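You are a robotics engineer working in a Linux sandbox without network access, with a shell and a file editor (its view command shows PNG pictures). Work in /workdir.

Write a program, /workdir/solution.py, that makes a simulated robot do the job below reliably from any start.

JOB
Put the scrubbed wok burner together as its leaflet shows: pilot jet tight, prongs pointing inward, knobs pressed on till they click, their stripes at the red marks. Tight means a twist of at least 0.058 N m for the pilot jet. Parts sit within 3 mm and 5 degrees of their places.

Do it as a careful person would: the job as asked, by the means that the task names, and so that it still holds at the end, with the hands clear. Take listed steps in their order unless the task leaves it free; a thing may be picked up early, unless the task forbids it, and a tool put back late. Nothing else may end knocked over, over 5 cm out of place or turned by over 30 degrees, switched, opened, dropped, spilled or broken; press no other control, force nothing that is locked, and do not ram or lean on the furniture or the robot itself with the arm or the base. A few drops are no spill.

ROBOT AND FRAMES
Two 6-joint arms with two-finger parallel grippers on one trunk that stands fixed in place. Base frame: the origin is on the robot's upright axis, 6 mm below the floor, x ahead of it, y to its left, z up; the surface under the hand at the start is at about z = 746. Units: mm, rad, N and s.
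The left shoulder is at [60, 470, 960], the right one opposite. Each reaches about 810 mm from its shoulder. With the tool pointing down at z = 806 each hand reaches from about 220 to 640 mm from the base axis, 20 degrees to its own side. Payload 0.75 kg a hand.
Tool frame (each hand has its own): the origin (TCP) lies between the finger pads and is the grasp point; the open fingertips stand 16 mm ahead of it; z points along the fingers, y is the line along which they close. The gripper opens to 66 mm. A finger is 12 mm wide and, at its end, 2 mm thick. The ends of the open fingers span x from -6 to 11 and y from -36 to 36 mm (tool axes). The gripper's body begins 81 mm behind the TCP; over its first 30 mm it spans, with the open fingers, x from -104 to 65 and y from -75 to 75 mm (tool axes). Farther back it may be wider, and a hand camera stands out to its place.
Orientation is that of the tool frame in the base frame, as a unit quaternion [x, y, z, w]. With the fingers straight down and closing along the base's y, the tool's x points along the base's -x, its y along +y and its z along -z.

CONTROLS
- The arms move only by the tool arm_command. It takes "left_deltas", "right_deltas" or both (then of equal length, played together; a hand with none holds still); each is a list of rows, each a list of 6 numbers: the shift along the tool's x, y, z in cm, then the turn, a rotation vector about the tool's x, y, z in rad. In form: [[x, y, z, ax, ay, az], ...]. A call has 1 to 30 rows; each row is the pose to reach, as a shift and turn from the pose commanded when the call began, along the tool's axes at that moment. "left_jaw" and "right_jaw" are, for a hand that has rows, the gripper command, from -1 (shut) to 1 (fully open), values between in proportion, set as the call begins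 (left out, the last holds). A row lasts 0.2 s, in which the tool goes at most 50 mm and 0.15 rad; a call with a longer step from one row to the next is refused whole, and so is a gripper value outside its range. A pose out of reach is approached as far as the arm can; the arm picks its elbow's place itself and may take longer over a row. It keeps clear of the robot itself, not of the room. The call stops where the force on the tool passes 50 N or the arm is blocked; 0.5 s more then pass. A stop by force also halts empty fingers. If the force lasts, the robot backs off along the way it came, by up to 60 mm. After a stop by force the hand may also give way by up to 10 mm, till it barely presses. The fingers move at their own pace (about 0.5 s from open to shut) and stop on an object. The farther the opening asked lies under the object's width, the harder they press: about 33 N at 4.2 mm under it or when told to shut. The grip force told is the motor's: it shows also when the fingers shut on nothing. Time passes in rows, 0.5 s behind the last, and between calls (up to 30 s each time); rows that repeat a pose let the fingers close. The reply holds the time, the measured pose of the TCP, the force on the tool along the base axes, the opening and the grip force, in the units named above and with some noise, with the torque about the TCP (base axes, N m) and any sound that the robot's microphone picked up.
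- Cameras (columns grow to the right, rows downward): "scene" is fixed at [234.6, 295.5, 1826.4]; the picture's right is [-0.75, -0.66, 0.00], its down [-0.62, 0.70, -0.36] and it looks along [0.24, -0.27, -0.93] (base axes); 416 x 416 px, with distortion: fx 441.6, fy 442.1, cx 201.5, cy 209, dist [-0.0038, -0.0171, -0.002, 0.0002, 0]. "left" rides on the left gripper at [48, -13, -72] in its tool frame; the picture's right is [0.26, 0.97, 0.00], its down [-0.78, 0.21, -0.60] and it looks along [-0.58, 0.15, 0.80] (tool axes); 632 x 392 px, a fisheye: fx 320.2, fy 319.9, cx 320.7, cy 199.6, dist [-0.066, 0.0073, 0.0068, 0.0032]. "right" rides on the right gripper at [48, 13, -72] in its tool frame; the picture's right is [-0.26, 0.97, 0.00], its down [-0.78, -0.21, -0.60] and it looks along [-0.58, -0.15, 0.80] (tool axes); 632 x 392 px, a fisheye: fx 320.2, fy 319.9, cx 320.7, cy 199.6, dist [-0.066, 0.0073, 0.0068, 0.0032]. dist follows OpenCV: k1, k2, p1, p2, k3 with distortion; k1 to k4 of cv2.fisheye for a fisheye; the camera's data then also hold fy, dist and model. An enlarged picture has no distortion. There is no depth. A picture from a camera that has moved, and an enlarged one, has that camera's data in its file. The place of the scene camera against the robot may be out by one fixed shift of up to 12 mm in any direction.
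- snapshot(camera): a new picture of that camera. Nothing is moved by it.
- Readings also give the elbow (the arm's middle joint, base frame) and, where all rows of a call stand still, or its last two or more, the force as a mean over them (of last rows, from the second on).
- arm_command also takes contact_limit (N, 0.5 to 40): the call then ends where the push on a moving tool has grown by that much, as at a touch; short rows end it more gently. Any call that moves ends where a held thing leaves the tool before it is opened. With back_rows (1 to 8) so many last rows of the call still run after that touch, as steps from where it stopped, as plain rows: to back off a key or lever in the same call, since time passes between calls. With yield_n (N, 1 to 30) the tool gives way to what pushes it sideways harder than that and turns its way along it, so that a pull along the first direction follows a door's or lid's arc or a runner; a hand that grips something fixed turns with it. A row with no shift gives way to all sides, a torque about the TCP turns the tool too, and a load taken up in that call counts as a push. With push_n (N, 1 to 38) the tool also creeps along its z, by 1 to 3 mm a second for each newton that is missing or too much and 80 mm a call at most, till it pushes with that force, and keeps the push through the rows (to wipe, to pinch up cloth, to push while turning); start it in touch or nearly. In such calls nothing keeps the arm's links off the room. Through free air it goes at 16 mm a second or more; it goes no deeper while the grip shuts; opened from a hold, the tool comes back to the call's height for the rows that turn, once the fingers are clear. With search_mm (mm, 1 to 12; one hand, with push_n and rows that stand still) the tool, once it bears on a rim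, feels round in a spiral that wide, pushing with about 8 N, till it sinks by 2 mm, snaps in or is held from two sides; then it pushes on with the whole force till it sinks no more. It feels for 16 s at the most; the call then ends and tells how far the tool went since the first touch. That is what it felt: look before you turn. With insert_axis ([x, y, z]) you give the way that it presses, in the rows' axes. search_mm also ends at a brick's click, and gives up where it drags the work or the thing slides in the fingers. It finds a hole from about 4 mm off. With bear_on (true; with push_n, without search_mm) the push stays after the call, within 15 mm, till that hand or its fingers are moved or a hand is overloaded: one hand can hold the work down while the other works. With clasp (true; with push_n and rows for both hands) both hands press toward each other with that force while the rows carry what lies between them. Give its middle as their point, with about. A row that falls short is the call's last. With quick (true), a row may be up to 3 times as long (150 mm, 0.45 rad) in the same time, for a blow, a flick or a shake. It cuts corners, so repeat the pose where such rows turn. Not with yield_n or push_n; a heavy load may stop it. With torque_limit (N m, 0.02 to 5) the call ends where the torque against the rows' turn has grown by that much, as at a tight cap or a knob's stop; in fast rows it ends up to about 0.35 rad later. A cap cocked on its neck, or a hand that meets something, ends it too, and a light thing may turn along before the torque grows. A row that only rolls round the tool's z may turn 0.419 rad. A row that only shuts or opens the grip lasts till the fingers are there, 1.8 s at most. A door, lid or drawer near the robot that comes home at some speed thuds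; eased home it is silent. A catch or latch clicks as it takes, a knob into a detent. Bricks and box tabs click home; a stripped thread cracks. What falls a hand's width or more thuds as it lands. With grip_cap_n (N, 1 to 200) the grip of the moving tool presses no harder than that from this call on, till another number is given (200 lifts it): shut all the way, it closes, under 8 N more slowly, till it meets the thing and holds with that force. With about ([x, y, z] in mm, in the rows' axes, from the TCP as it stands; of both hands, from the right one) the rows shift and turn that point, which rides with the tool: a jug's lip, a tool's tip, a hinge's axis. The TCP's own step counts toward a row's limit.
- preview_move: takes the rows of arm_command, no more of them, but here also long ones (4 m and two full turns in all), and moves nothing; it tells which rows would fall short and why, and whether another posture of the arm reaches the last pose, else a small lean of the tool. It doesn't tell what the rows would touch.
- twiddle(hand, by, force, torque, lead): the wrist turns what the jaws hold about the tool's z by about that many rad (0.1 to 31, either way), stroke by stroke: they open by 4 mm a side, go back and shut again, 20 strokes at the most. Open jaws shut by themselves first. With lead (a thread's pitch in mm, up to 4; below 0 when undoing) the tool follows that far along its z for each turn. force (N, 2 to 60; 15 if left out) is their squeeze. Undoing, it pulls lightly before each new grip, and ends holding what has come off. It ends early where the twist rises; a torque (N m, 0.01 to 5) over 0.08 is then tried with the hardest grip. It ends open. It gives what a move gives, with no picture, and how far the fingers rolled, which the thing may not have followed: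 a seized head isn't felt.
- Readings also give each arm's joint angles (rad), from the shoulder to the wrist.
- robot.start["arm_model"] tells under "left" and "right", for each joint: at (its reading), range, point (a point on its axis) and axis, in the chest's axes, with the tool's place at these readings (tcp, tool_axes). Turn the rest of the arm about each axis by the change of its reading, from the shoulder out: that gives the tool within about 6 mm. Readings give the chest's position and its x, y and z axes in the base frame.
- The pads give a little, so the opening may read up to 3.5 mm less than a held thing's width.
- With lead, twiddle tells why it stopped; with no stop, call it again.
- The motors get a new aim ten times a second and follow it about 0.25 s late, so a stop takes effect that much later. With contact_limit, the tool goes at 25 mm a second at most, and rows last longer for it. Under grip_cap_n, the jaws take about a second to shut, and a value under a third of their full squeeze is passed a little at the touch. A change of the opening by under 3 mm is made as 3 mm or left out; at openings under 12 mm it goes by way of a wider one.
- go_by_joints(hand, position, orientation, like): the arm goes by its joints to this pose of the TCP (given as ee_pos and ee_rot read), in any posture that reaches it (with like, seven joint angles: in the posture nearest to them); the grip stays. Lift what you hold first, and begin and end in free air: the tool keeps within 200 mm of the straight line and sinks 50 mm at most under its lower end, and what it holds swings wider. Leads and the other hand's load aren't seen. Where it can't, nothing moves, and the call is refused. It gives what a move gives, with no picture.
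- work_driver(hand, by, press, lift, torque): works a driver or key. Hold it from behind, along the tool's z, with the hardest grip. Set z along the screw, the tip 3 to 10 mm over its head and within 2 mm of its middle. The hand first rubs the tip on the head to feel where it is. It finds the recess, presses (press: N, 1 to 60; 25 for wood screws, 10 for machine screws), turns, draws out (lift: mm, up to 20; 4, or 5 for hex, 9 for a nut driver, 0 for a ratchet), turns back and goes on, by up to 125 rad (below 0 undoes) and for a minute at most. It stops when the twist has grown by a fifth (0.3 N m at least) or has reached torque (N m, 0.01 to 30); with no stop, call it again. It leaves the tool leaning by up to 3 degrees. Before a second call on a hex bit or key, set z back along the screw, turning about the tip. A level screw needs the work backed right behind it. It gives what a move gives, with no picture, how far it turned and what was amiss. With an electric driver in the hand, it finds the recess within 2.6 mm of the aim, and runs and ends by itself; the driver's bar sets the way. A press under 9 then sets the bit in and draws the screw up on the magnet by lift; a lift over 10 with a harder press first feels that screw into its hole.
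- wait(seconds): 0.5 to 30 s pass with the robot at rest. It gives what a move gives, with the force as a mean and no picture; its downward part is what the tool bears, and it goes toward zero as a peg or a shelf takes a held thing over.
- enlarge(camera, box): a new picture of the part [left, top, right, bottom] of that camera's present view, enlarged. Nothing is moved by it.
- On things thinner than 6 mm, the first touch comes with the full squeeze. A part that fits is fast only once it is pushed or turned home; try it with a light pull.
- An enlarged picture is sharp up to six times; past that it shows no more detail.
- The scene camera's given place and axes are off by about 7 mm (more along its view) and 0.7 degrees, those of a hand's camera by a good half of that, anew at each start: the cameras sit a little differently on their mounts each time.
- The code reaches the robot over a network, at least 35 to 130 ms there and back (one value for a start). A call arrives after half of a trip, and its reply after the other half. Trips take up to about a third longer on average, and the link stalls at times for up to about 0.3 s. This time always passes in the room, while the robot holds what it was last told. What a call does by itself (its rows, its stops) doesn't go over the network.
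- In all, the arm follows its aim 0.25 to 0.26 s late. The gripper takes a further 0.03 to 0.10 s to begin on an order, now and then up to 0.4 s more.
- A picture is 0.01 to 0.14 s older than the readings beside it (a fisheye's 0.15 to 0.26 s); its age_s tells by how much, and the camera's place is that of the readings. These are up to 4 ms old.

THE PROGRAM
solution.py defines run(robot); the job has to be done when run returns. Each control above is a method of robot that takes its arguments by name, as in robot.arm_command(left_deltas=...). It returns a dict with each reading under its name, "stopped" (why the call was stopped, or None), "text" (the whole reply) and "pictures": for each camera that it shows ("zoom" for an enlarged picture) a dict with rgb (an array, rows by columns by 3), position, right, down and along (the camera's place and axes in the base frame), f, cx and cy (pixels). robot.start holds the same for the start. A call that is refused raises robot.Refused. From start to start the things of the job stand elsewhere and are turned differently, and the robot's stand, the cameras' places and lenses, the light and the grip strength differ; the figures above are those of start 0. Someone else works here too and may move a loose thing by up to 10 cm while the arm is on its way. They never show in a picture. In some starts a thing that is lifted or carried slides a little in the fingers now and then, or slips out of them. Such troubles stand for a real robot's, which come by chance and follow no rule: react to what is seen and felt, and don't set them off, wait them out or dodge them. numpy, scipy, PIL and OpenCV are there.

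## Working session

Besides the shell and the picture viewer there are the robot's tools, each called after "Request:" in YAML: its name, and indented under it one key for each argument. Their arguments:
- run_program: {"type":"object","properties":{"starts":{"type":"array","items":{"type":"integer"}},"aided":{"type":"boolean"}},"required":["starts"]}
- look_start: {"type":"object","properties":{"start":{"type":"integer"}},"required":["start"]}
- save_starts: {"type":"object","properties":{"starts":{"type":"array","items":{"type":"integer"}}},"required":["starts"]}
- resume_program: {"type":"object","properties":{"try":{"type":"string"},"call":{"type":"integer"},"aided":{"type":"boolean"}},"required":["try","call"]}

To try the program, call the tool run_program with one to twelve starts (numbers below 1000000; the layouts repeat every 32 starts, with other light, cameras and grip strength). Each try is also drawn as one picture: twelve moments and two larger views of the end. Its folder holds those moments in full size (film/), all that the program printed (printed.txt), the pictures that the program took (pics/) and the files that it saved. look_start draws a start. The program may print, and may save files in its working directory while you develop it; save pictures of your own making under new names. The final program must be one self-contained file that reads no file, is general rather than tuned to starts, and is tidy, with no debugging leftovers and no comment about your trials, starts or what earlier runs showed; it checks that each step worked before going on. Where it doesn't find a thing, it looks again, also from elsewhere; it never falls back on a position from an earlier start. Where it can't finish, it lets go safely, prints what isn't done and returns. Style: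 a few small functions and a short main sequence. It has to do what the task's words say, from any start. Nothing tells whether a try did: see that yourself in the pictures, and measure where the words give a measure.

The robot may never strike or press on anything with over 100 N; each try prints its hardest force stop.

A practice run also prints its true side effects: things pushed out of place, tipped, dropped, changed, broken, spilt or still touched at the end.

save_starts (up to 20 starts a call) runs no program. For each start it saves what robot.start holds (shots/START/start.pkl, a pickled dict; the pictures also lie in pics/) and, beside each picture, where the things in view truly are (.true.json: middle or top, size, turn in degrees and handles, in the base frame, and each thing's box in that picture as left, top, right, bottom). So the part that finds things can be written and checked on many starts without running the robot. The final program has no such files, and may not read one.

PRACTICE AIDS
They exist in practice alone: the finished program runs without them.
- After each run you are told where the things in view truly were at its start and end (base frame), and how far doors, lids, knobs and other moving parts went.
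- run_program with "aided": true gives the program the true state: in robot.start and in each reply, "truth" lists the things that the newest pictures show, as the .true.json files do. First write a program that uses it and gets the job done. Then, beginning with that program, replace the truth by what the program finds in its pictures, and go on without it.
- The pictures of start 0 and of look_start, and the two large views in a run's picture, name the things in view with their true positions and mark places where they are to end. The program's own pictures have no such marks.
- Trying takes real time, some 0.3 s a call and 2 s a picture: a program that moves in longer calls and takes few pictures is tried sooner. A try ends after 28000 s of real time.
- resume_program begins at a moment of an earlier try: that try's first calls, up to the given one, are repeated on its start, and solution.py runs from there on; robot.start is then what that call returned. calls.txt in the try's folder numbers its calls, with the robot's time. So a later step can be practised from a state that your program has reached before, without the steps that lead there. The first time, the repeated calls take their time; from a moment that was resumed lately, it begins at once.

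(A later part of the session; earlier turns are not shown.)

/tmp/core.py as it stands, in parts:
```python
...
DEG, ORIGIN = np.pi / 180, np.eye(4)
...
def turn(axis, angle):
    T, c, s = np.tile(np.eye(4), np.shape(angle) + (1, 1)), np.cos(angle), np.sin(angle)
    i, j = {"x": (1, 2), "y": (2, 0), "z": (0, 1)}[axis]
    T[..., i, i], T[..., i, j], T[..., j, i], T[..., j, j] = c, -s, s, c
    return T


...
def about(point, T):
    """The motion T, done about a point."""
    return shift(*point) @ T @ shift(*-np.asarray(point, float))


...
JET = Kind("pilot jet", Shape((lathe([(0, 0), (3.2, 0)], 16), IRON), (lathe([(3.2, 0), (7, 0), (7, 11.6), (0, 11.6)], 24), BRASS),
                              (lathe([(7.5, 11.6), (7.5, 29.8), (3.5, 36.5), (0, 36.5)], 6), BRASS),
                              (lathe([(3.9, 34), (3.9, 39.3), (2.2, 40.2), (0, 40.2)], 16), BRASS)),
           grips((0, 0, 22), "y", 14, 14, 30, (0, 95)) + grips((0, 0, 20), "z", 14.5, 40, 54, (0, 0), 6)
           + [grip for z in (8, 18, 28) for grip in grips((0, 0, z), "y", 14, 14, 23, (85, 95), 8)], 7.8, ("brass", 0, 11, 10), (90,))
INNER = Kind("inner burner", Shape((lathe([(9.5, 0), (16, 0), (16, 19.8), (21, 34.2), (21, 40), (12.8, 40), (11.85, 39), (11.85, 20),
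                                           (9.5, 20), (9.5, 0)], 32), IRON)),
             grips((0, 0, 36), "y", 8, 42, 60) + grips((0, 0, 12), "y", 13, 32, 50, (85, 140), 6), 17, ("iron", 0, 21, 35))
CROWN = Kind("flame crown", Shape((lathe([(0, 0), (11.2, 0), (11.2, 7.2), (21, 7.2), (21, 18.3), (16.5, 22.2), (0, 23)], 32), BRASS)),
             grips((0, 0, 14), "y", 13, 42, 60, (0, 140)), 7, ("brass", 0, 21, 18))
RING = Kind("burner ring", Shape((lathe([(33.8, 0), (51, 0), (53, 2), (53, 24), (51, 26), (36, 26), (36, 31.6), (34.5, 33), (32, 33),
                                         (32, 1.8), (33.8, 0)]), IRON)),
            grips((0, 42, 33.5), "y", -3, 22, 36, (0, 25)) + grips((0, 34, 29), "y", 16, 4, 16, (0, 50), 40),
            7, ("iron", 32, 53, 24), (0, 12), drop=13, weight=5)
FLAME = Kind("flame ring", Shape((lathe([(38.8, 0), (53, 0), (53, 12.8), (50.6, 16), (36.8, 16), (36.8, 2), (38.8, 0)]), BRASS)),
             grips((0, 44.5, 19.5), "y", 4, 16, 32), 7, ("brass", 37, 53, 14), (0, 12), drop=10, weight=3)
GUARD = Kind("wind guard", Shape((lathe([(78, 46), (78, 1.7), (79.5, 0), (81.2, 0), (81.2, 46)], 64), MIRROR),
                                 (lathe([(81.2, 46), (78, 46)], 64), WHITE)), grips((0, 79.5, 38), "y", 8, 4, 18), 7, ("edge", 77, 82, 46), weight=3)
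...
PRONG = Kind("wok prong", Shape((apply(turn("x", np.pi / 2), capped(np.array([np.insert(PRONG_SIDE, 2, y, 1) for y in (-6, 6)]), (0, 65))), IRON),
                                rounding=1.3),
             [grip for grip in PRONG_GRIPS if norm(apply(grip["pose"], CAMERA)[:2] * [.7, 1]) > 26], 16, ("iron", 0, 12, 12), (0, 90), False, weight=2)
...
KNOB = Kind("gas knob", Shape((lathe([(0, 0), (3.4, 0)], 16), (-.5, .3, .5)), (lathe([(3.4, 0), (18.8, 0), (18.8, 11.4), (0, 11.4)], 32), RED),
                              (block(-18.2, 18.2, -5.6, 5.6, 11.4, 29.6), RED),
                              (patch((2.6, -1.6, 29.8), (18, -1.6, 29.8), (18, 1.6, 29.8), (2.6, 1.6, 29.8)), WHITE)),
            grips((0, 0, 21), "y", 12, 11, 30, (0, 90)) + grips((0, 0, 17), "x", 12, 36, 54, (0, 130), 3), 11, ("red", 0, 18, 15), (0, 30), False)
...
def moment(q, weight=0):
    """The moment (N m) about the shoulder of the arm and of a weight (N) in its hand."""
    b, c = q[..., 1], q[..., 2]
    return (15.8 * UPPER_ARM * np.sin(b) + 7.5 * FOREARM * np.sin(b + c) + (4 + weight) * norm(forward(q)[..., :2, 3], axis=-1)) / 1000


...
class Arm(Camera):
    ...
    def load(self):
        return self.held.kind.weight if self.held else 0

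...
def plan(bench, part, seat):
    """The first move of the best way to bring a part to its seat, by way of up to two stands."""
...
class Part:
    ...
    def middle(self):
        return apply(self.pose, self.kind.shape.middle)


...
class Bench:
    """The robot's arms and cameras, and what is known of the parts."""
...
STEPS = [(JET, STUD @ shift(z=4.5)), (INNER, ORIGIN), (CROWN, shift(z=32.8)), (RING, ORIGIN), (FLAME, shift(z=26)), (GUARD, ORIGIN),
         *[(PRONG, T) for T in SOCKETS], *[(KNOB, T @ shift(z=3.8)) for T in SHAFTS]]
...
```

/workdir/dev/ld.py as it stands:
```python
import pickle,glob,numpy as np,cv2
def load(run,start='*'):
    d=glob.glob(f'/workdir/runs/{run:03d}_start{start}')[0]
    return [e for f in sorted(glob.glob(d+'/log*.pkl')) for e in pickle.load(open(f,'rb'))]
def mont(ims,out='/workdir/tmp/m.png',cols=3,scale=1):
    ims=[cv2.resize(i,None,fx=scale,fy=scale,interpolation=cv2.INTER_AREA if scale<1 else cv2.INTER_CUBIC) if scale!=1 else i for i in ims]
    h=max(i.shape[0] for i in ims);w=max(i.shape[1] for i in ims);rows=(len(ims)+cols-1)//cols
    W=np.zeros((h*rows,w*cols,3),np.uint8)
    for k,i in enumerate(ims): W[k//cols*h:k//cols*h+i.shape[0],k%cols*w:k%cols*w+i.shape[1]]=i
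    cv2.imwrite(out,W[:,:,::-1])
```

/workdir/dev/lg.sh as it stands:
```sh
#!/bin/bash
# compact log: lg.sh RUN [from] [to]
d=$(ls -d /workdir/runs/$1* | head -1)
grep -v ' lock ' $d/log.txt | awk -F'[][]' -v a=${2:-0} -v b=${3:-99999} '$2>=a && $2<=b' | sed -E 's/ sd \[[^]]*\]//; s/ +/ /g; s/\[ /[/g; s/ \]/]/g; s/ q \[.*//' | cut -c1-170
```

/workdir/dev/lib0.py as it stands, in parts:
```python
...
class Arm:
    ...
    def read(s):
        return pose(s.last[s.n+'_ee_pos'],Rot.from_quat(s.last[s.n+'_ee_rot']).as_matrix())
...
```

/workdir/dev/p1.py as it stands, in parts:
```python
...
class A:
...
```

```bash
cd /workdir/dev && cat > p7.py <<'E'
from p1 import *
import pickle
class Sc: mount=ORIGIN
k=pickle.load(open('/workdir/runs/038_start3/k0887.pkl','rb'))
b=Bench.__new__(Bench);b.stand=W=k['arms'][0]['base']@inv(k['arms'][0]['shoulder']);b.arms=[A('L',W),A('R',W)];b.board=k['board'];b.scene=Sc()
b.parts=[Part(kind) for kind in (PRONG,)*4+(GUARD, FLAME, RING, KNOB, KNOB, CROWN, INNER, JET)]
for p,x in zip(b.parts,k['parts']): p.pose,p.spread,p.seat,p.fast=x
p=[p for p in b.parts if p.seat is None][0];P0=p.pose;print(P0,p.middle())
for yaw in (0,60,120,180,240,300):
    p.pose=P0;p.pose=about(p.middle(),turn('z',yaw*DEG))@P0;w='';t0=time.time()
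    for _ in range(5):
        m=plan(b,p,STEPS[-1][1])
        if not m: w+='XXX';break
        w+=' %s%02d%s%s'%(m.arm.name,round(np.degrees(np.arccos(-m.hold[2,2]))),'u' if m.hold[2,0]>0 else 'd','.~=#'[min(3,m.grip['penalty'])]);p.pose=m.rest;w+='>t%.0f'%np.degrees(np.arccos(m.rest[2,2]))
        if m.last: w+=' %.0f'%m.cost;break
    print(yaw,w,'%.0fs'%(time.time()-t0),flush=True)
E
OMP_NUM_THREADS=1 python3 p7.py
```

```text
[[  -0.3   -0.5   -0.8 -208.5]
 [  -0.9    0.1    0.3 -269.3]
 [  -0.     0.9   -0.5  -33.9]
 [   0.     0.     0.     1. ]] [-220.5 -264.9  -41.7]
0  R120u#>t121 R85d#>t0 R10u.>t0 -0 18s
60  R130u#>t121 L80u#>t0 R05u.>t0 -0 17s
120  R80d#>t0 R10u.>t0 -0 9s
180  R85d#>t0 R10u.>t0 -0 8s
240  R85d#>t0 R10u.>t0 -0 8s
300  R80d#>t0 R10u.>t0 -0 8s
```

```bash
cd /workdir && (python3 -m pyflakes /tmp/core.py 2>&1 | head; cd /tmp && python3 -c "import core;print('ok')"); head -20 /tmp/core.py; du -sh runs; df -h . | tail -1
```

```text
python3.13: No module named pyflakes
ok
"""Assembles the wok burner: every part is found, gripped and seated by fitting its shape to the cameras' pictures."""
from contextlib import suppress
from functools import lru_cache
from itertools import product

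import cv2
import numpy as np
from numpy.linalg import inv, norm
from scipy.optimize import least_squares
from scipy.spatial.distance import cdist
from scipy.spatial.transform import Rotation

# ---------------------------------------------------------------- poses (4 x 4, mm)

DEG, ORIGIN = np.pi / 180, np.eye(4)


def shift(x=0.0, y=0.0, z=0.0):
    T = np.eye(4)
    T[:3, 3] = x, y, z
5.4G	runs
/dev/vda        252G  6.9G   75G   9% /
```

Request:
run_program:
  starts: [27,24,3,9,11,12,14,15]
  aided: true

```text
start 27: the program ran to its end; ended at 886 s after 599 calls; force stops 0; side effects: none; picture: runs/039_start27/film.png
truly, at the start (base frame, mm): inner burner middle [583.0, -271.0, 764.0], turned -93.0 degrees; flame crown middle [724.0, -293.0, 756.0], turned 63.0 degrees; burner ring middle [772.0, -422.0, 761.0], turned 86.0 degrees; flame ring middle [597.0, -364.0, 752.0], turned -4.0 degrees; wind guard middle [682.0, 146.0, 767.0], turned 74.0 degrees; wok prong middle [538.0, 233.0, 785.0], turned -93.0 degrees; wok prong middle [535.0, 181.0, 785.0], turned -93.0 degrees; wok prong middle [532.0, 129.0, 785.0], turned -93.0 degrees; wok prong middle [530.0, 77.0, 785.0], turned -93.0 degrees; pilot jet middle [443.0, -301.0, 740.0], turned -68.0 degrees; gas knob middle [489.0, -377.0, 759.0], turned 69.0 degrees; gas knob middle [416.0, -392.0, 747.0], turned -101.0 degrees; wok burner body middle [630.0, -108.0, 776.0], turned -93.0 degrees; burner board middle [637.0, -108.0, 745.0], turned -93.0 degrees
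truly, at the end (base frame, mm): inner burner middle [615.0, -111.0, 809.0], turned -176.0 degrees; flame crown middle [616.0, -110.0, 833.0], turned 60.0 degrees; burner ring middle [614.0, -113.0, 806.0], turned 179.0 degrees; flame ring middle [614.0, -112.0, 823.0], turned -68.0 degrees; wind guard middle [615.0, 228.0, 767.0], turned 96.0 degrees; wok prong middle [535.0, 227.0, 785.0], turned -93.0 degrees; wok prong middle [533.0, 180.0, 785.0], turned -91.0 degrees; wok prong middle [530.0, 127.0, 785.0], turned -94.0 degrees; wok prong middle [527.0, 75.0, 785.0], turned -93.0 degrees; pilot jet middle [551.0, -106.0, 812.0], turned -175.0 degrees; gas knob middle [487.0, -378.0, 759.0], turned 69.0 degrees; gas knob middle [416.0, -392.0, 747.0], turned -101.0 degrees; folded staff t-shirt middle [462.0, 693.0, 762.0], turned -92.0 degrees; folded staff t-shirt middle [456.0, 687.0, 742.0], turned -94.0 degrees
Stopped because the left arm was stopped. Not in place: wok prong, wok prong, wok prong, wok prong, wind guard, gas knob, gas knob
real 1673 s

start 24: the program ran to its end; ended at 2265 s after 1034 calls; force stops 0; side effects: none; picture: runs/039_start24/film.png
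truly, at the start (base frame, mm): inner burner middle [495.0, -64.0, 763.0], turned -87.0 degrees; flame crown middle [624.0, -58.0, 755.0], turned 56.0 degrees; burner ring middle [689.0, -193.0, 760.0], turned -176.0 degrees; flame ring middle [519.0, -236.0, 751.0], turned 97.0 degrees; wind guard middle [568.0, 360.0, 766.0], turned 168.0 degrees; wok prong middle [394.0, 431.0, 784.0], turned -87.0 degrees; wok prong middle [397.0, 379.0, 784.0], turned -87.0 degrees; wok prong middle [400.0, 327.0, 784.0], turned -87.0 degrees; wok prong middle [403.0, 275.0, 784.0], turned -87.0 degrees; pilot jet middle [342.0, -96.0, 739.0], turned 24.0 degrees; gas knob middle [336.0, -164.0, 746.0], turned -155.0 degrees; gas knob middle [355.0, -285.0, 746.0], turned -145.0 degrees; wok burner body middle [523.0, 103.0, 775.0], turned -87.0 degrees; burner board middle [531.0, 103.0, 744.0], turned -87.0 degrees
truly, at the end (base frame, mm): inner burner middle [545.0, 113.0, 811.0], turned 111.0 degrees; flame crown middle [542.0, 118.0, 834.0], turned -17.0 degrees; burner ring middle [546.0, 110.0, 805.0], turned 113.0 degrees; flame ring middle [542.0, 132.0, 825.0], turned 69.0 degrees; wind guard middle [547.0, 110.0, 811.0], turned 177.0 degrees; wok prong middle [394.0, 431.0, 784.0], turned -87.0 degrees; wok prong middle [397.0, 379.0, 784.0], turned -87.0 degrees; wok prong middle [313.0, -87.0, 747.0], turned 17.0 degrees; wok prong middle [603.0, 173.0, 829.0], turned 137.0 degrees; pilot jet middle [482.0, 108.0, 811.0], turned -158.0 degrees; gas knob middle [336.0, -164.0, 746.0], turned -155.0 degrees; gas knob middle [355.0, -285.0, 746.0], turned -145.0 degrees; folded staff t-shirt middle [267.0, 880.0, 761.0], turned -85.0 degrees; folded staff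 t-shirt middle [261.0, 873.0, 741.0], turned -88.0 degrees; staff t-shirt middle [448.0, 632.0, 775.0], its own corners (two of the hem, then the upper outer ends) [[355.0, 617.0, 736.0], [458.0, 651.0, 733.0], [376.0, 498.0, 743.0], [376.0, 687.0, 732.0]], the middle of its top edge [561.0, 606.0, 736.0], 12% lying open
CUT
real 3609 s

start 3: the program ran to its end; ended at 1472 s after 1007 calls; force stops 0; side effects: none; picture: runs/039_start3/film.png
truly, at the start (base frame, mm): inner burner middle [458.0, -170.0, 773.0], turned -100.0 degrees; flame crown middle [606.0, -209.0, 765.0], turned -38.0 degrees; burner ring middle [688.0, -350.0, 770.0], turned 179.0 degrees; flame ring middle [566.0, -312.0, 761.0], turned -95.0 degrees; wind guard middle [648.0, 219.0, 776.0], turned -96.0 degrees; wok prong middle [468.0, 322.0, 794.0], turned -96.0 degrees; wok prong middle [463.0, 270.0, 794.0], turned -96.0 degrees; wok prong middle [458.0, 219.0, 794.0], turned -96.0 degrees; wok prong middle [452.0, 167.0, 794.0], turned -96.0 degrees; pilot jet middle [354.0, -174.0, 748.0], turned 169.0 degrees; gas knob middle [312.0, -195.0, 756.0], turned -95.0 degrees; gas knob middle [310.0, -274.0, 755.0], turned 154.0 degrees; wok burner body middle [544.0, -22.0, 785.0], turned -96.0 degrees; burner board middle [552.0, -23.0, 754.0], turned -96.0 degrees
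truly, at the end (base frame, mm): inner burner middle [562.0, -23.0, 818.0], turned 140.0 degrees; flame crown middle [562.0, -22.0, 842.0], turned -104.0 degrees; burner ring middle [562.0, -25.0, 815.0], turned -76.0 degrees; flame ring middle [561.0, -25.0, 832.0], turned -48.0 degrees; wind guard middle [563.0, -24.0, 821.0], turned -73.0 degrees; wok prong middle [497.0, -76.0, 839.0], turned -49.0 degrees; wok prong middle [509.0, 41.0, 839.0], turned -141.0 degrees; wok prong middle [627.0, 30.0, 839.0], turned 129.0 degrees; wok prong middle [615.0, -88.0, 839.0], turned 40.0 degrees; pilot jet middle [498.0, -17.0, 821.0], turned -158.0 degrees; gas knob middle [437.0, 39.0, 817.0], turned -95.0 degrees; gas knob middle [427.0, -60.0, 817.0], turned -96.0 degrees; folded staff t-shirt middle [412.0, 785.0, 771.0], turned -94.0 degrees; folded staff t-shirt middle [406.0, 780.0, 751.0], turned -97.0 degrees; staff t-shirt middle [553.0, 512.0, 785.0], its own corners (two of the hem, then the upper outer ends) [[458.0, 513.0, 746.0], [566.0, 530.0, 743.0], [460.0, 391.0, 753.0], [490.0, 579.0, 742.0]], the middle of its top edge [660.0, 469.0, 746.0], 12% lying open
real 2257 s

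start 9: the program ran to its end; ended at 471 s after 297 calls; force stops 0; side effects: none; picture: runs/039_start9/film.png
truly, at the start (base frame, mm): inner burner middle [540.0, -154.0, 781.0], turned 16.0 degrees; flame crown middle [610.0, -137.0, 772.0], turned -164.0 degrees; burner ring middle [674.0, -284.0, 777.0], turned -97.0 degrees; flame ring middle [540.0, -268.0, 769.0], turned -97.0 degrees; wind guard middle [661.0, 243.0, 784.0], turned 169.0 degrees; wok prong middle [534.0, 362.0, 802.0], turned -97.0 degrees; wok prong middle [528.0, 311.0, 802.0], turned -97.0 degrees; wok prong middle [521.0, 259.0, 802.0], turned -97.0 degrees; wok prong middle [515.0, 208.0, 802.0], turned -97.0 degrees; pilot jet middle [393.0, -157.0, 756.0], turned -139.0 degrees; gas knob middle [397.0, -228.0, 771.0], turned 43.0 degrees; gas knob middle [379.0, -302.0, 764.0], turned -69.0 degrees; wok burner body middle [602.0, 17.0, 792.0], turned -97.0 degrees; burner board middle [610.0, 16.0, 762.0], turned -97.0 degrees
truly, at the end (base frame, mm): inner burner middle [540.0, -154.0, 781.0], turned 16.0 degrees; flame crown middle [610.0, -137.0, 772.0], turned -164.0 degrees; burner ring middle [674.0, -284.0, 777.0], turned -97.0 degrees; flame ring middle [540.0, -268.0, 769.0], turned -97.0 degrees; wind guard middle [661.0, 243.0, 784.0], turned 169.0 degrees; wok prong middle [534.0, 363.0, 802.0], turned -97.0 degrees; wok prong middle [527.0, 311.0, 802.0], turned -97.0 degrees; wok prong middle [521.0, 259.0, 802.0], turned -97.0 degrees; wok prong middle [515.0, 208.0, 802.0], turned -97.0 degrees; pilot jet middle [609.0, 74.0, 813.0], turned -141.0 degrees; gas knob middle [397.0, -227.0, 771.0], turned 42.0 degrees; gas knob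 middle [379.0, -302.0, 764.0], turned -69.0 degrees; wok burner body middle [586.0, 31.0, 792.0], turned -95.0 degrees; burner board middle [610.0, 16.0, 762.0], turned -97.0 degrees; wok burner leaflet middle [882.0, -17.0, 881.0], turned -97.0 degrees
CUT
real 696 s

start 11: the program ran to its end; ended at 1275 s after 898 calls; force stops 0; side effects: none; picture: runs/039_start11/film.png
truly, at the start (base frame, mm): inner burner middle [495.0, -215.0, 775.0], turned -94.0 degrees; flame crown middle [631.0, -255.0, 766.0], turned -71.0 degrees; burner ring middle [666.0, -399.0, 771.0], turned -23.0 degrees; flame ring middle [510.0, -428.0, 761.0], turned -13.0 degrees; wind guard middle [591.0, 196.0, 778.0], turned 169.0 degrees; wok prong middle [459.0, 289.0, 796.0], turned -94.0 degrees; wok prong middle [455.0, 237.0, 796.0], turned -94.0 degrees; wok prong middle [451.0, 185.0, 796.0], turned -94.0 degrees; wok prong middle [448.0, 133.0, 796.0], turned -94.0 degrees; pilot jet middle [379.0, -174.0, 762.0], turned -170.0 degrees; gas knob middle [375.0, -223.0, 770.0], turned -29.0 degrees; gas knob middle [442.0, -311.0, 770.0], turned -94.0 degrees; wok burner body middle [544.0, -54.0, 786.0], turned -94.0 degrees; burner board middle [552.0, -54.0, 756.0], turned -94.0 degrees
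truly, at the end (base frame, mm): inner burner middle [543.0, -35.0, 820.0], turned 137.0 degrees; flame crown middle [544.0, -34.0, 843.0], turned -79.0 degrees; burner ring middle [544.0, -37.0, 816.0], turned -36.0 degrees; flame ring middle [544.0, -37.0, 834.0], turned 163.0 degrees; wind guard middle [545.0, -36.0, 823.0], turned -166.0 degrees; wok prong middle [489.0, 27.0, 841.0], turned -139.0 degrees; wok prong middle [607.0, 19.0, 841.0], turned 131.0 degrees; wok prong middle [481.0, -91.0, 841.0], turned -49.0 degrees; wok prong middle [599.0, -99.0, 841.0], turned 41.0 degrees; pilot jet middle [480.0, -32.0, 823.0], turned -130.0 degrees; gas knob middle [410.0, -77.0, 819.0], turned -95.0 degrees; gas knob middle [416.0, 23.0, 819.0], turned -94.0 degrees; staff t-shirt middle [539.0, 481.0, 786.0], its own corners (two of the hem, then the upper outer ends) [[445.0, 479.0, 747.0], [551.0, 499.0, 744.0], [450.0, 358.0, 754.0], [474.0, 545.0, 744.0]], the middle of its top edge [648.0, 440.0, 747.0], 12% lying open
real 2207 s

start 12: the program ran to its end; ended at 1406 s after 1018 calls; force stops 0; side effects: none; picture: runs/039_start12/film.png
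truly, at the start (base frame, mm): inner burner middle [490.0, -103.0, 774.0], turned -93.0 degrees; flame crown middle [568.0, -124.0, 765.0], turned 97.0 degrees; burner ring middle [646.0, -270.0, 770.0], turned -139.0 degrees; flame ring middle [494.0, -228.0, 762.0], turned -93.0 degrees; wind guard middle [626.0, 306.0, 777.0], turned -93.0 degrees; wok prong middle [440.0, 400.0, 795.0], turned -93.0 degrees; wok prong middle [438.0, 348.0, 795.0], turned -93.0 degrees; wok prong middle [435.0, 296.0, 795.0], turned -93.0 degrees; wok prong middle [433.0, 244.0, 795.0], turned -93.0 degrees; pilot jet middle [330.0, -36.0, 749.0], turned -3.0 degrees; gas knob middle [397.0, -169.0, 769.0], turned -93.0 degrees; gas knob middle [388.0, -290.0, 769.0], turned -132.0 degrees; wok burner body middle [535.0, 60.0, 785.0], turned -93.0 degrees; burner board middle [542.0, 60.0, 755.0], turned -93.0 degrees
truly, at the end (base frame, mm): inner burner middle [553.0, 60.0, 819.0], turned 59.0 degrees; flame crown middle [553.0, 61.0, 842.0], turned -78.0 degrees; burner ring middle [551.0, 59.0, 815.0], turned -122.0 degrees; flame ring middle [552.0, 58.0, 833.0], turned 143.0 degrees; wind guard middle [553.0, 60.0, 822.0], turned -136.0 degrees; wok prong middle [608.0, -3.0, 840.0], turned 42.0 degrees; wok prong middle [496.0, 122.0, 840.0], turned -138.0 degrees; wok prong middle [490.0, 3.0, 840.0], turned -48.0 degrees; wok prong middle [614.0, 115.0, 840.0], turned 132.0 degrees; pilot jet middle [488.0, 62.0, 822.0], turned 98.0 degrees; gas knob middle [419.0, 15.0, 818.0], turned -93.0 degrees; gas knob middle [423.0, 115.0, 818.0], turned -92.0 degrees; staff t-shirt middle [515.0, 594.0, 786.0], its own corners (two of the hem, then the upper outer ends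) [[421.0, 589.0, 746.0], [527.0, 613.0, 744.0], [429.0, 468.0, 754.0], [449.0, 657.0, 743.0]], the middle of its top edge [625.0, 556.0, 747.0], 12% lying open
real 2295 s

start 14: the program ran to its end; ended at 1675 s after 1186 calls; force stops 0; side effects: none; picture: runs/039_start14/film.png
truly, at the start (base frame, mm): inner burner middle [472.0, -90.0, 770.0], turned -129.0 degrees; flame crown middle [685.0, -108.0, 762.0], turned 162.0 degrees; burner ring middle [696.0, -275.0, 767.0], turned -70.0 degrees; flame ring middle [557.0, -213.0, 758.0], turned -85.0 degrees; wind guard middle [567.0, 350.0, 773.0], turned -89.0 degrees; wok prong middle [416.0, 401.0, 791.0], turned -85.0 degrees; wok prong middle [421.0, 349.0, 791.0], turned -85.0 degrees; wok prong middle [426.0, 297.0, 791.0], turned -85.0 degrees; wok prong middle [431.0, 246.0, 791.0], turned -85.0 degrees; pilot jet middle [388.0, -112.0, 746.0], turned -100.0 degrees; gas knob middle [426.0, -222.0, 765.0], turned 174.0 degrees; gas knob middle [413.0, -299.0, 759.0], turned 23.0 degrees; wok burner body middle [557.0, 78.0, 782.0], turned -85.0 degrees; burner board middle [565.0, 79.0, 751.0], turned -85.0 degrees
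truly, at the end (base frame, mm): inner burner middle [577.0, 79.0, 815.0], turned -89.0 degrees; flame crown middle [552.0, 83.0, 846.0], turned 80.0 degrees; burner ring middle [575.0, 80.0, 812.0], turned -37.0 degrees; flame ring middle [574.0, 81.0, 829.0], turned -105.0 degrees; wind guard middle [577.0, 78.0, 818.0], turned -30.0 degrees; wok prong middle [523.0, 15.0, 836.0], turned -40.0 degrees; wok prong middle [511.0, 132.0, 836.0], turned -131.0 degrees; wok prong middle [640.0, 26.0, 836.0], turned 50.0 degrees; wok prong middle [630.0, 144.0, 836.0], turned 140.0 degrees; pilot jet middle [512.0, 73.0, 818.0], turned 134.0 degrees; gas knob middle [441.0, 116.0, 814.0], turned -84.0 degrees; gas knob middle [450.0, 17.0, 814.0], turned -83.0 degrees; staff t-shirt middle [463.0, 604.0, 782.0], its own corners (two of the hem, then the upper outer ends) [[370.0, 586.0, 743.0], [472.0, 624.0, 740.0], [396.0, 467.0, 750.0], [389.0, 657.0, 739.0]], the middle of its top edge [577.0, 582.0, 743.0], 12% lying open
real 2841 s

start 15: the program ran to its end; ended at 955 s after 664 calls; force stops 0; side effects: none; picture: runs/039_start15/film.png
truly, at the start (base frame, mm): inner burner middle [525.0, -125.0, 773.0], turned -91.0 degrees; flame crown middle [607.0, -144.0, 764.0], turned 170.0 degrees; burner ring middle [694.0, -335.0, 769.0], turned -141.0 degrees; flame ring middle [534.0, -250.0, 761.0], turned -91.0 degrees; wind guard middle [646.0, 289.0, 776.0], turned -91.0 degrees; wok prong middle [458.0, 376.0, 794.0], turned -91.0 degrees; wok prong middle [457.0, 324.0, 794.0], turned -91.0 degrees; wok prong middle [457.0, 272.0, 794.0], turned -91.0 degrees; wok prong middle [456.0, 220.0, 794.0], turned -91.0 degrees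; pilot jet middle [339.0, -164.0, 748.0], turned 134.0 degrees; gas knob middle [411.0, -195.0, 768.0], turned -96.0 degrees; gas knob middle [401.0, -264.0, 768.0], turned -74.0 degrees; wok burner body middle [564.0, 40.0, 784.0], turned -91.0 degrees; burner board middle [572.0, 40.0, 754.0], turned -91.0 degrees
truly, at the end (base frame, mm): inner burner middle [558.0, 60.0, 818.0], turned 37.0 degrees; flame crown middle [558.0, 59.0, 841.0], turned -30.0 degrees; burner ring middle [597.0, -360.0, 765.0], turned -148.0 degrees; flame ring middle [534.0, -250.0, 761.0], turned -91.0 degrees; wind guard middle [646.0, 289.0, 776.0], turned -91.0 degrees; wok prong middle [457.0, 376.0, 794.0], turned -91.0 degrees; wok prong middle [457.0, 324.0, 794.0], turned -91.0 degrees; wok prong middle [456.0, 272.0, 794.0], turned -91.0 degrees; wok prong middle [456.0, 220.0, 794.0], turned -91.0 degrees; pilot jet middle [493.0, 60.0, 821.0], turned -169.0 degrees; gas knob middle [411.0, -194.0, 768.0], turned -96.0 degrees; gas knob middle [401.0, -264.0, 768.0], turned -74.0 degrees; staff t-shirt middle [526.0, 573.0, 784.0], its own corners (two of the hem, then the upper outer ends) [[432.0, 565.0, 745.0], [537.0, 592.0, 742.0], [444.0, 444.0, 752.0], [457.0, 633.0, 742.0]], the middle of its top edge [637.0, 539.0, 746.0], 12% lying open
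Stopped because the right arm was stopped. Not in place: wok prong, wok prong, wok prong, wok prong, wind guard, flame ring, burner ring, gas knob, gas knob
real 1473 s
```

```bash
cd /workdir; python3 dev/br.py 039 | sed -E 's/\?{4,}/?../g'
```

```text
3: |J@55 R90d#> R65u+ T16 |I@239 R30u-+ |C@299 R30u+ |R@340 R25u !!stopped_in_row_5_right_hand_th !was_stopped@365 R25u+ |F@413 R30u !longer_there@419? R30u+ |G@470 L30u+ |P@517 L45u=+ |P@572 L15d>+ R35d=+ |P@673 L40d=+ |P@727 L15d+ |K@784 R10u> L10u+* |K@863 R125u=> R80u=> R10u-+* |P@991 |P@994 |P@997 |P@1000 end@1003
9: |J@55 drag R55u+ T0 !!stopped_in_row_24_left_hand_th !was_stopped@131 L25u T0 !!stopped_in_row_26_left_hand_th !was_stopped@181 T0 !!stopped_in_row_25_left_hand_th !was_stopped@205 T1?.. L90u#> !grip_missed@260?.. !of_reach@279 !of_reach@288 !of_reach@297 end@297
11: |J@55 drag R65u+ T15 |I@217 R25u+ |C@261 R25u+ |R@296 R20u+ |F@338 R25u+ |G@375 L30u+ |P@421 L45u=+ |P@470 L15d>+ R30d=+ |P@573 L45u=+ |P@633 L15d-----+ |K@794 R20u+* |K@838 R5u+* |P@880 |P@883 |P@886 |P@889 end@894
12: |J@58 R55u+ T16 |I@210 R10u> L20u+ |C@287 R10u> L20u+ |R@359 R10u> L20u !longer_there@403?.. L20u+ |F@502 R40u+ |G@537 L10u--+ |P@622 L30d=+ |P@676 L45u--+ |P@760 L20d=-+ |P@834 L0d+ |K@881 R10u> L10u+* |K@961 R20u+* |P@1002 |P@1005 |P@1008 |P@1011 end@1014
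14: |J@62 R55u---+ T16 |I@257 L35u+ |C@304 R45d> L25u+ |R@375 R25u> !!stopped_in_row_9_right_hand_th !was_stopped@402 R10u> L20u+ |F@489 R10u> L20u+ |G@558 L10u+ |P@606 L25d=-+ |P@666 L45d---- !has_slipped@778 L0u>+ R60u=+ |P@905 L25d=+ |P@958 L0d+ L5d |K@1020 R10u> L10u--+* |K@1123 R35u+* |P@1168 |P@1171 |P@1174 |P@1179 end@1182
15: |J@78 drag R55u+ T16 |I@250 R10u> L25u !longer_there@291? L35u+ |C@353 R20u> L25u--+ |R@453?.. R15u> !!stopped_in_row_5_right_hand_th !was_stopped@549 R5u> !!stopped_in_row_5_right_hand_th !was_stopped@584 R5u> !!stopped_in_row_5_right_hand_th !was_stopped@617 R5u> !!stopped_in_row_5_right_hand_th !was_stopped@649 end@659
24: |J@57 R45u !of_reach@63 R60u+ T15 |I@215 R15u> !longer_there@223? R15u> L15u+ |C@312 R30u> L15u+ |R@387 R25u> !!stopped_in_row_10_right_hand_t !was_stopped@408 R15u> L10u+ |F@532 R10u> L15u+ |G@639 L10u+ |P@682 L15d=+ |P@734 L35d-- !has_slipped@815?.. !be_found@931?.. !be_found@1015?.. end@1034
27: |J@56 drag drag R85d> R50u+ T14 |I@260 drag R30u+ |C@327 R30u+ |R@367 R40u# drag R25u !!stopped_in_row_5_right_hand_th !was_stopped@413 R25u+ |F@465 R25u+ |G@498 L30u> !!stopped_in_row_5_left_hand_the !was_stopped@520 L20u> !!stopped_in_row_5_left_hand_the !was_stopped@554 L10u> !!stopped_in_row_5_left_hand_the !was_stopped@585 end@594
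```

```bash
cd /workdir && grep -h '!! stopped' runs/039_start*/log.txt | cut -c1-250 | sort | uniq | awk 'NR%2==1'; dev/lg.sh 039_start15 535 560; python3 dev/sn.py 039_start15 543 553; cat dev/sn.py
```

```text
[130] !! stopped in row 24 (left hand): the held thing left the tool; the commanded pose is now the measured one ['stopped in row 24 (left hand): the held thing left the tool; the commanded pose is now the measured one']
[204] !! stopped in row 25 (left hand): the held thing left the tool; the commanded pose is now the measured one ['stopped in row 25 (left hand): the held thing left the tool; the commanded pose is now the measured one']
[401] !! stopped in row 9 (right hand): the arm was blocked; the commanded pose is now the measured one ['stopped in row 9 (right hand): the arm was blocked; the commanded pose is now the measured one']
[412] !! stopped in row 5 (right hand): the arm was blocked; the commanded pose is now the measured one ['stopped in row 5 (right hand): the arm was blocked; the commanded pose is now the measured one']
[548] !! stopped in row 5 (right hand): the arm was blocked; the commanded pose is now the measured one ['stopped in row 5 (right hand): the arm was blocked; the commanded pose is now the measured one']
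[583] !! stopped in row 5 (right hand): the arm was blocked; the commanded pose is now the measured one ['stopped in row 5 (right hand): the arm was blocked; the commanded pose is now the measured one']
[616] !! stopped in row 5 (right hand): the arm was blocked; the commanded pose is now the measured one ['stopped in row 5 (right hand): the arm was blocked; the commanded pose is now the measured one']
[537] lower n=5 False F -0.1/0.7 [0.3 0.5 0.1] [0.1 -0.1 -0.1]
[539] jaws n=1 0 21.8 33.3
[539] carry burner ring right slant 15 up w 22 op 21.8 cost 3.0 stand [-260. 0. -57.] time 795.4 real 1248
[547] track burner ring 0.74 moved [3.9 -1.3 -2.3 -3.1 -0.8 -1.4] at [42.4 -410.9 -19.8] t10.9 truth[4.9 -0.1 1.6] t10
[548] !! stopped in row 5 (right hand): the arm was blocked; the commanded pose is now the measured one ['stopped in row 5 (right hand): the arm was blocked; the commande
[549] MISHAP the right arm was stopped
[549] KEPT
[551] jaws n=1 76.0 66.0 0.1
[558] lower n=5 True F 2.4/-5.8 [3.6 -0.2 23.8] [0.1 -0.9 -0.3]
[560] jaws n=1 27.6 27.6 0.1
543 r [  46.9 -441.8  -26.2] [1.006 1.11 ] lag [-5 85 14 -3  2 -4] F [11.1, 1.6, -11.4] 21.6 33.4 carry/lift/heave
544 r [  28.3 -444.5  -26.3] [0.949 1.223] lag [-4 87  7 -7  5 -2] F [7.9, 1.0, -11.5] 21.6 33.2 carry/lift/heave
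545 r [  13.  -445.8  -12.3] [0.868 1.333] lag [ -4  59   6   0   7 -12] F [5.3, 1.1, -10.1] 21.6 32.8 carry/lift/heave
546 r [  12.  -447.     2.7] [0.837 1.331] lag [ -4  56  21  -4   4 -10] F [2.2, 0.8, -10.1] 21.6 33.0 carry/lift/heave
549 r [  12.7 -446.2   15.9] [0.81  1.331] lag [-1 31 16 -7  3  1] F [1.5, -0.1, -6.9] 21.6 32.2 perform/carry/travel
550 l [-426.7  592.8  212.4] [-0.35   2.045] lag [-2 12  2 -3  4  2] F [1.1, -0.7, -1.3] 66.0 0.0 recover/let_go
551 l [-426.7  592.8  212.4] [-0.35   2.045] lag [-2 12  2 -3  4  2] F [-1.1, 0.6, -0.7] 66.0 0.1 recover/let_go/jaws
552 l [-426.7  592.8  212.4] [-0.35   2.045] lag [-2 12  2 -3  4  2] F [0.2, 0.5, -0.4] 66.0 0.1 recover/let_go/reach
553 r [  13.  -444.9   15.7] [0.809 1.334] lag [-1 15 12 -1  1 -9] F [-0.5, -0.9, -5.8] 21.6 33.2 set_aside/alight/tare/nudge
from util import *
run,a,b=sys.argv[1],int(sys.argv[2]),int(sys.argv[3])
d=sorted(glob.glob('/workdir/runs/%s*'%run))[0]
np.set_printoptions(precision=1)
for s in pickle.load(open(d+'/sends.pkl','rb')):
    if a<=s['n']<=b: print(s['n'],s['arm'][0],s['pose'][:3,3],np.array2string(s['q'][1:3],precision=3),'lag',((s['q']-s['aim'])*1000).round().astype(int),'F',s['F'],s['op'],s['g'],'/'.join(x for x in s['by'] if x not in('g','main','run','install','follow')))
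```

```bash
cd /workdir && cat src/4kin.py; grep -n -A12 'def heave' tmp/src_bak5/5arm.py; grep -n -A14 'def heave' runs/038_start3/*.py 2>/dev/null | head -20; ls runs/038_start3 | grep -v '^[otk][0-9]'; python3 dev/sn.py 039_start14 392 402;  python3 dev/sn.py 039_start27 508 520; python3 dev/sn.py 039_start3 356 365
```

```text
# ---------------------------------------------------------------- the arms' geometry

UPPER_ARM, FOREARM, HAND, CROOK = 305.85, 300., 199.75, .196
LOWEST, HIGHEST = np.array([-2, -.9, .26, -2.95, .2, -2.95]), np.array([2, 1.2 + CROOK, 2.3, 2.95, 2.12, 2.95])


def forward(q):
    """The tool's pose, seen from the shoulder, for the joint angles q."""
    a, b, c, d, e, f = np.moveaxis(np.asarray(q), -1, 0)
    return (turn("z", a) @ turn("y", b) @ shift(z=UPPER_ARM) @ turn("y", c) @ shift(z=FOREARM)
            @ turn("z", d) @ turn("y", e) @ turn("z", f) @ shift(z=HAND))


def backward(T, bend=.2):
    """The joint angles for tool poses seen from the shoulder; where they are out of reach the elbow keeps the least bend."""
    w = T[..., :3, 3] - HAND * T[..., :3, 2]
    waist = np.arctan2(w[..., 1], w[..., 0])
    elbow = np.arccos(np.clip(((w * w).sum(-1) - UPPER_ARM ** 2 - FOREARM ** 2) / (2 * UPPER_ARM * FOREARM), -1, np.cos(bend)))
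    shoulder = np.arctan2(norm(w[..., :2], axis=-1), w[..., 2]) - np.arctan2(FOREARM * np.sin(elbow), UPPER_ARM + FOREARM * np.cos(elbow))
    M = turn("y", -shoulder - elbow) @ turn("z", -waist) @ T
    return np.stack([waist, shoulder, elbow, np.arctan2(M[..., 1, 2], M[..., 0, 2]), np.arccos(np.clip(M[..., 2, 2], -1, 1)),
                     np.arctan2(M[..., 2, 1], -M[..., 2, 0])], -1)


def sweep(a, b):
    """The length (mm) of an even move between two postures, at its fastest; a radian of the tool's turn counts as 320."""
    T = forward(np.linspace(a, b, 9))
    steps = 8 * twist_of(inv(T[:-1]) @ T[1:]).reshape(8, 2, 3)
    return max((norm(steps, axis=2) * [1, 320]).max(), 200 * abs(b - a).max())


def moment(q, weight=0):
    """The moment (N m) about the shoulder of the arm and of a weight (N) in its hand."""
    b, c = q[..., 1], q[..., 2]
    return (15.8 * UPPER_ARM * np.sin(b) + 7.5 * FOREARM * np.sin(b + c) + (4 + weight) * norm(forward(q)[..., :2, 3], axis=-1)) / 1000


def overloaded(q, weight, limit=10.7):
    """Whether a weight is held so far out that the shoulder can still lower it, but no longer raise it."""
    return moment(q, weight) > limit


def strain(q):
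    """How awkward postures are: infinite past the joints' limits, and growing toward them."""
    slack = np.minimum(q - LOWEST, HIGHEST - q)
    cost = (np.maximum(1 - slack / [.1, .12, .4, .2, .2, .2], 0) ** 2) @ [1, 3, 6, 2, 2, 2] + 6 * np.maximum(.8 - q[..., 4], 0) ** 2
    return np.where(slack.min(-1) > 0, cost, np.inf)


167:    def heave(self, T):
168-        """Moves to a pose with the shoulder pulling upward at its best; aimed higher than it can follow, it would only jam."""
169-        q, lag = self.solve(T), (self.angles - self.aim)[1]
170-        q[1] -= .03 * (lag < self.BEST_PULL - .003)
171-        self.way[1] = -1
172-        self.follow(q, pace=20, trim=-(self.BEST_PULL + self.lead(q)) * np.eye(6)[1])
173-
174-    def lower(self, goal, point=PAD, within=1.2, push=3.5):
175-        """Lowers a point of the tool onto its goal; tells whether it met something on the way.
176-
177-        The waist and the wrist, which stick least, keep it within so many mm of the plumb line; with None it gives way sideways."""
178-        weights, reluctance = np.array([1, 1, 0, 25, 25, 25]), np.diag([150, 1e5, 1e5, 15, 15, 8])
179-        for _ in range(40):
621:    def heave(self, T):
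622-        """Moves to a pose with the shoulder pulling upward at its best; aimed higher than it can follow, it would only jam."""
623-        q, lag = self.solve(T), (self.angles - self.aim)[1]
624-        q[1] -= .03 * (lag < self.BEST_PULL - .003)
625-        self.way[1] = -1
626-        self.follow(q, pace=20, trim=-(self.BEST_PULL + self.lead(q)) * np.eye(6)[1])
627-
628-    def lower(self, goal, point=PAD, within=1.2, push=3.5):
629-        """Lowers a point of the tool onto its goal; tells whether it met something on the way.
630-
631-        The waist and the wrist, which stick least, keep it within so many mm of the plumb line; with None it gives way sideways."""
632-        weights, reluctance = np.array([1, 1, 0, 25, 25, 25]), np.diag([150, 1e5, 1e5, 15, 15, 8])
633-        for _ in range(40):
634-            off = np.r_[apply(goal, point) - apply(self.pose(), point), twist_of(goal @ inv(self.pose()))[3:]]
635-            height, astray = -off[2], max(norm(off[:2]) - within, 0) if within else 0
calls.txt
film
film.png
log.txt
pics
printed.txt
sends.pkl
solution.py
start.pkl
392 r [  59.  -332.9  -20.1] [1.249 0.665] lag [-2 95  5 -3 11 13] F [11.2, 3.1, -10.6] 23.5 33.4 carry/lift/heave
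393 r [  42.2 -339.   -14.9] [1.154 0.843] lag [ 6 83 12 -3  1 18] F [11.3, 3.7, -8.9] 22.8 32.8 carry/lift/heave
394 r [  41.7 -339.9  -11.7] [1.153 0.83 ] lag [ 5 91 13 -2 12 19] F [4.0, 2.0, -11.0] 22.1 32.2 carry/lift/heave
395 r [  23.2 -350.5  -13.1] [1.079 0.985] lag [ 1 92 11  2  1  3] F [12.3, 5.2, -10.0] 21.8 32.9 carry/lift/heave
396 r [   5.6 -359.3  -14.6] [1.022 1.106] lag [ 2 93  6  0  6 13] F [11.2, 3.3, -12.5] 21.8 33.1 carry/lift/heave
397 r [ -13.5 -368.7  -16.5] [0.967 1.224] lag [ 1 90 11  1  6  9] F [9.6, 3.8, -10.3] 21.8 33.3 carry/lift/heave
398 r [ -26.6 -375.6    0.1] [0.884 1.331] lag [ 4 54 12  0  7 13] F [6.2, 2.1, -9.3] 21.8 33.2 carry/lift/heave
399 r [ -26.  -376.5   17.5] [0.852 1.32 ] lag [ 3 56 17 -5  9 24] F [3.0, 0.8, -9.5] 21.8 33.2 carry/lift/heave
402 r [ -86.5 -307.7   -0.9] [0.832 1.404] lag [-1 31 15 -1  2  2] F [-1.3, 0.0, -3.9] 21.8 33.1 perform/carry/travel
508 l [-35.7 245.4  10.1] [1.219 0.662] lag [ -4  -3  12  -6 -11   0] F [0.4, -0.4, 2.1] 18.2 0.0 alight/lower/nudge
509 l [-36.3 246.7   2.9] [1.23  0.663] lag [-3 -1 12  4 -7  0] F [-1.5, -0.1, 1.6] 18.2 0.1 alight/lower/nudge
510 l [-37.1 246.3  -2.2] [1.238 0.666] lag [-3 -1 14  7 -3 -6] F [-3.2, 0.6, 1.6] 18.2 0.0 alight/lower/nudge
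511 l [-36.4 245.6  -3.9] [1.243 0.662] lag [-3  5 10  4  1 -5] F [-5.2, 2.2, 0.5] 18.2 0.2 alight/lower/nudge
512 l [-38.1 245.7  -6.6] [1.247 0.664] lag [ 0  3 13 -2 -6  2] F [-5.9, 2.3, 1.7] 18.2 0.1 pick/grasp/alight/ease
513 l [-37.8 245.9  -6.6] [1.248 0.662] lag [ 1  4 11 -2 -5  2] F [-3.2, 2.0, 1.9] 2.8 33.3 pick/grasp/jaws
514 l [-36.7 245.3  -3. ] [1.236 0.676] lag [ -3  76  20   3 -11  -5] F [12.5, -5.7, -9.1] 2.8 32.2 carry/lift/heave
515 l [-51.4 255.1   4.3] [1.14  0.846] lag [  0  72  12   0 -12 -21] F [13.3, -6.0, -8.0] 3.0 33.0 carry/lift/heave
516 l [-54.6 256.2   6.2] [1.136 0.841] lag [  4  82  22   0  -4 -13] F [8.5, -3.9, -9.4] 3.0 33.4 carry/lift/heave
517 l [-68.7 261.7  25. ] [1.029 0.994] lag [ -3  50  13   1  -7 -19] F [7.9, -2.5, -7.5] 3.0 32.8 carry/lift/heave
520 l [-71.4 261.9  25.6] [1.02  1.009] lag [  0  29  14   5   6 -20] F [-3.3, 1.6, -4.6] 3.0 33.3 perform/carry/travel
356 r [ 127.6 -338.4  -18.5] [1.209 0.729] lag [ 0 11 -1  0  1  6] F [-1.1, -0.6, 1.3] 22.8 32.9 pick/grasp/jaws
357 r [ 127.6 -338.3  -18.4] [1.209 0.728] lag [ 2 91  7  6  6 -8] F [14.0, 3.9, -11.4] 22.8 32.7 carry/lift/heave
358 r [ 115.1 -351.1  -18.4] [1.136 0.876] lag [  5  90   7  15   1 -15] F [13.8, 4.7, -7.4] 22.8 33.1 carry/lift/heave
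359 r [ 103.2 -368.5  -18. ] [1.073 1.   ] lag [  2  89   4  15   4 -15] F [6.3, 2.4, -9.3] 22.8 33.2 carry/lift/heave
360 r [  93.9 -384.9   -2.7] [0.988 1.116] lag [ -1  59   8  14   7 -21] F [6.7, 1.7, -9.6] 22.4 32.7 carry/lift/heave
361 r [  90.9 -385.1   -0.9] [0.989 1.103] lag [ -4  89  11  10   8 -12] F [7.5, 1.9, -12.0] 22.4 33.0 carry/lift/heave
362 r [  81.8 -401.3   14.2] [0.903 1.218] lag [ -3  56  11  11  -1 -17] F [5.2, 1.5, -9.9] 22.4 32.7 carry/lift/heave
365 r [  79.9 -401.6   14. ] [0.902 1.219] lag [ -1  32  15   6   5 -11] F [0.8, 0.2, -7.3] 22.4 32.9 perform/carry/travel
```

```bash
cd /workdir/dev && cat > s6.py <<'E'
from util import *
import os
R=[]
for d in sorted(glob.glob('/workdir/runs/'+sys.argv[1]+'*')):
    S=pickle.load(open(d+'/sends.pkl','rb'));B=[int(m) for m in re.findall(r'\[(\d+)\] !! stopped[^\n]*blocked',open(d+'/log.txt').read())];last={}
    for s in S:
        p=last.get(s['arm']);last[s['arm']]=s
        if p and s['load']>=2 and 'heave' not in s['by'] and (s['n']-1 in B or s['aim'][1]<p['aim'][1]-.03):
            R.append((moment(p['q'],s['load']),'%s%s@%d:w%d/%s%d'%('**' if s['n']-1 in B else '',os.path.basename(d)[2:].replace('_start',':'),s['n'],s['load'],[x for x in s['by'] if x!='follow'][-1][0],(p['q']-p['aim'])[1]*1000)))
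R.sort(reverse=True)
print(' '.join('%.1f %s'%r for i,r in enumerate(R) if i<70 or '**' in r[1]))
E
OMP_NUM_THREADS=1 python3 s6.py '03[5-9]'
```

```text
13.3 7:8@598:w5/e34 13.3 7:8@590:w5/n24 13.2 6:9@441:w5/r47 13.2 7:8@586:w5/t27 13.2 6:9@448:w5/e24 13.1 **6:9@483:w5/t82 13.1 6:9@479:w5/r19 13.1 6:9@429:w5/r40 12.9 6:1@367:w5/e20 12.9 6:1@356:w5/n29 12.8 **8:24@454:w5/t76 12.8 8:4@395:w5/t28 12.7 **5:1@366:w5/t35 12.7 6:9@467:w5/n-11 12.6 6:9@455:w5/n12 12.6 7:9@580:w5/t23 12.5 5:1@357:w5/r-22 12.4 6:9@433:w5/n9 12.3 9:27@448:w5/t24 12.2 **9:24@408:w5/t54 12.2 8:3@350:w5/t20 12.1 7:31@385:w5/t20 12.0 8:10@437:w5/t24 11.9 9:14@475:w5/t28 11.9 9:12@524:w3/t22 11.9 8:7@604:w5/t21 11.8 9:24@441:w5/t60 11.7 9:24@516:w5/t78 11.7 6:9@719:w3/n3 11.7 7:29@462:w5/t20 11.7 8:24@580:w5/t31 11.6 6:9@722:w3/e24 11.6 6:9@729:w3/n0 11.6 6:9@776:w3/e-11 11.5 6:9@785:w3/t37 11.5 6:9@738:w3/n-11 11.5 7:6@804:w2/e22 11.5 7:6@772:w2/e23 11.5 7:6@789:w2/e7 11.5 6:9@750:w3/n5 11.4 9:14@865:w2/t28 11.4 7:6@796:w2/n13 11.4 7:6@764:w2/n13 11.4 7:6@760:w2/e17 11.4 9:3@496:w3/t23 11.4 7:6@779:w2/n13 11.4 9:3@454:w3/t24 11.4 9:14@891:w2/n12 11.4 8:4@439:w3/t17 11.4 7:6@746:w2/n12 11.3 6:9@761:w3/n4 11.3 7:8@817:w2/t27 11.3 6:9@771:w3/n18 11.2 8:7@931:w2/n15 11.2 8:31@693:w2/n15 11.2 9:14@723:w2/r-9 11.2 7:9@814:w2/t16 11.2 8:31@645:w2/t16 11.1 5:13@617:w2/n14 11.1 7:6@571:w3/t17 11.1 9:14@779:w2/s-9 11.1 9:14@745:w2/r8 11.1 9:14@782:w2/t57 11.0 9:24@782:w2/n39 11.0 9:12@750:w2/n22 11.0 9:24@791:w2/r8 11.0 9:24@816:w2/s7 11.0 5:13@553:w2/t21 11.0 9:24@819:w2/t70 11.0 8:24@491:w5/t52 10.6 **9:3@365:w5/t56 10.5 **9:14@402:w5/t55 10.4 **9:27@413:w5/t59 10.4 **9:27@520:w3/t49 10.3 **9:15@649:w5/t56 10.2 **9:15@617:w5/t54 10.1 **9:15@549:w5/t55 10.1 **9:15@584:w5/t61 9.7 **9:27@585:w3/t56 9.4 **6:27@582:w3/t62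 9.4 **6:27@584:w3/r28 9.4 **9:27@554:w3/t56
```

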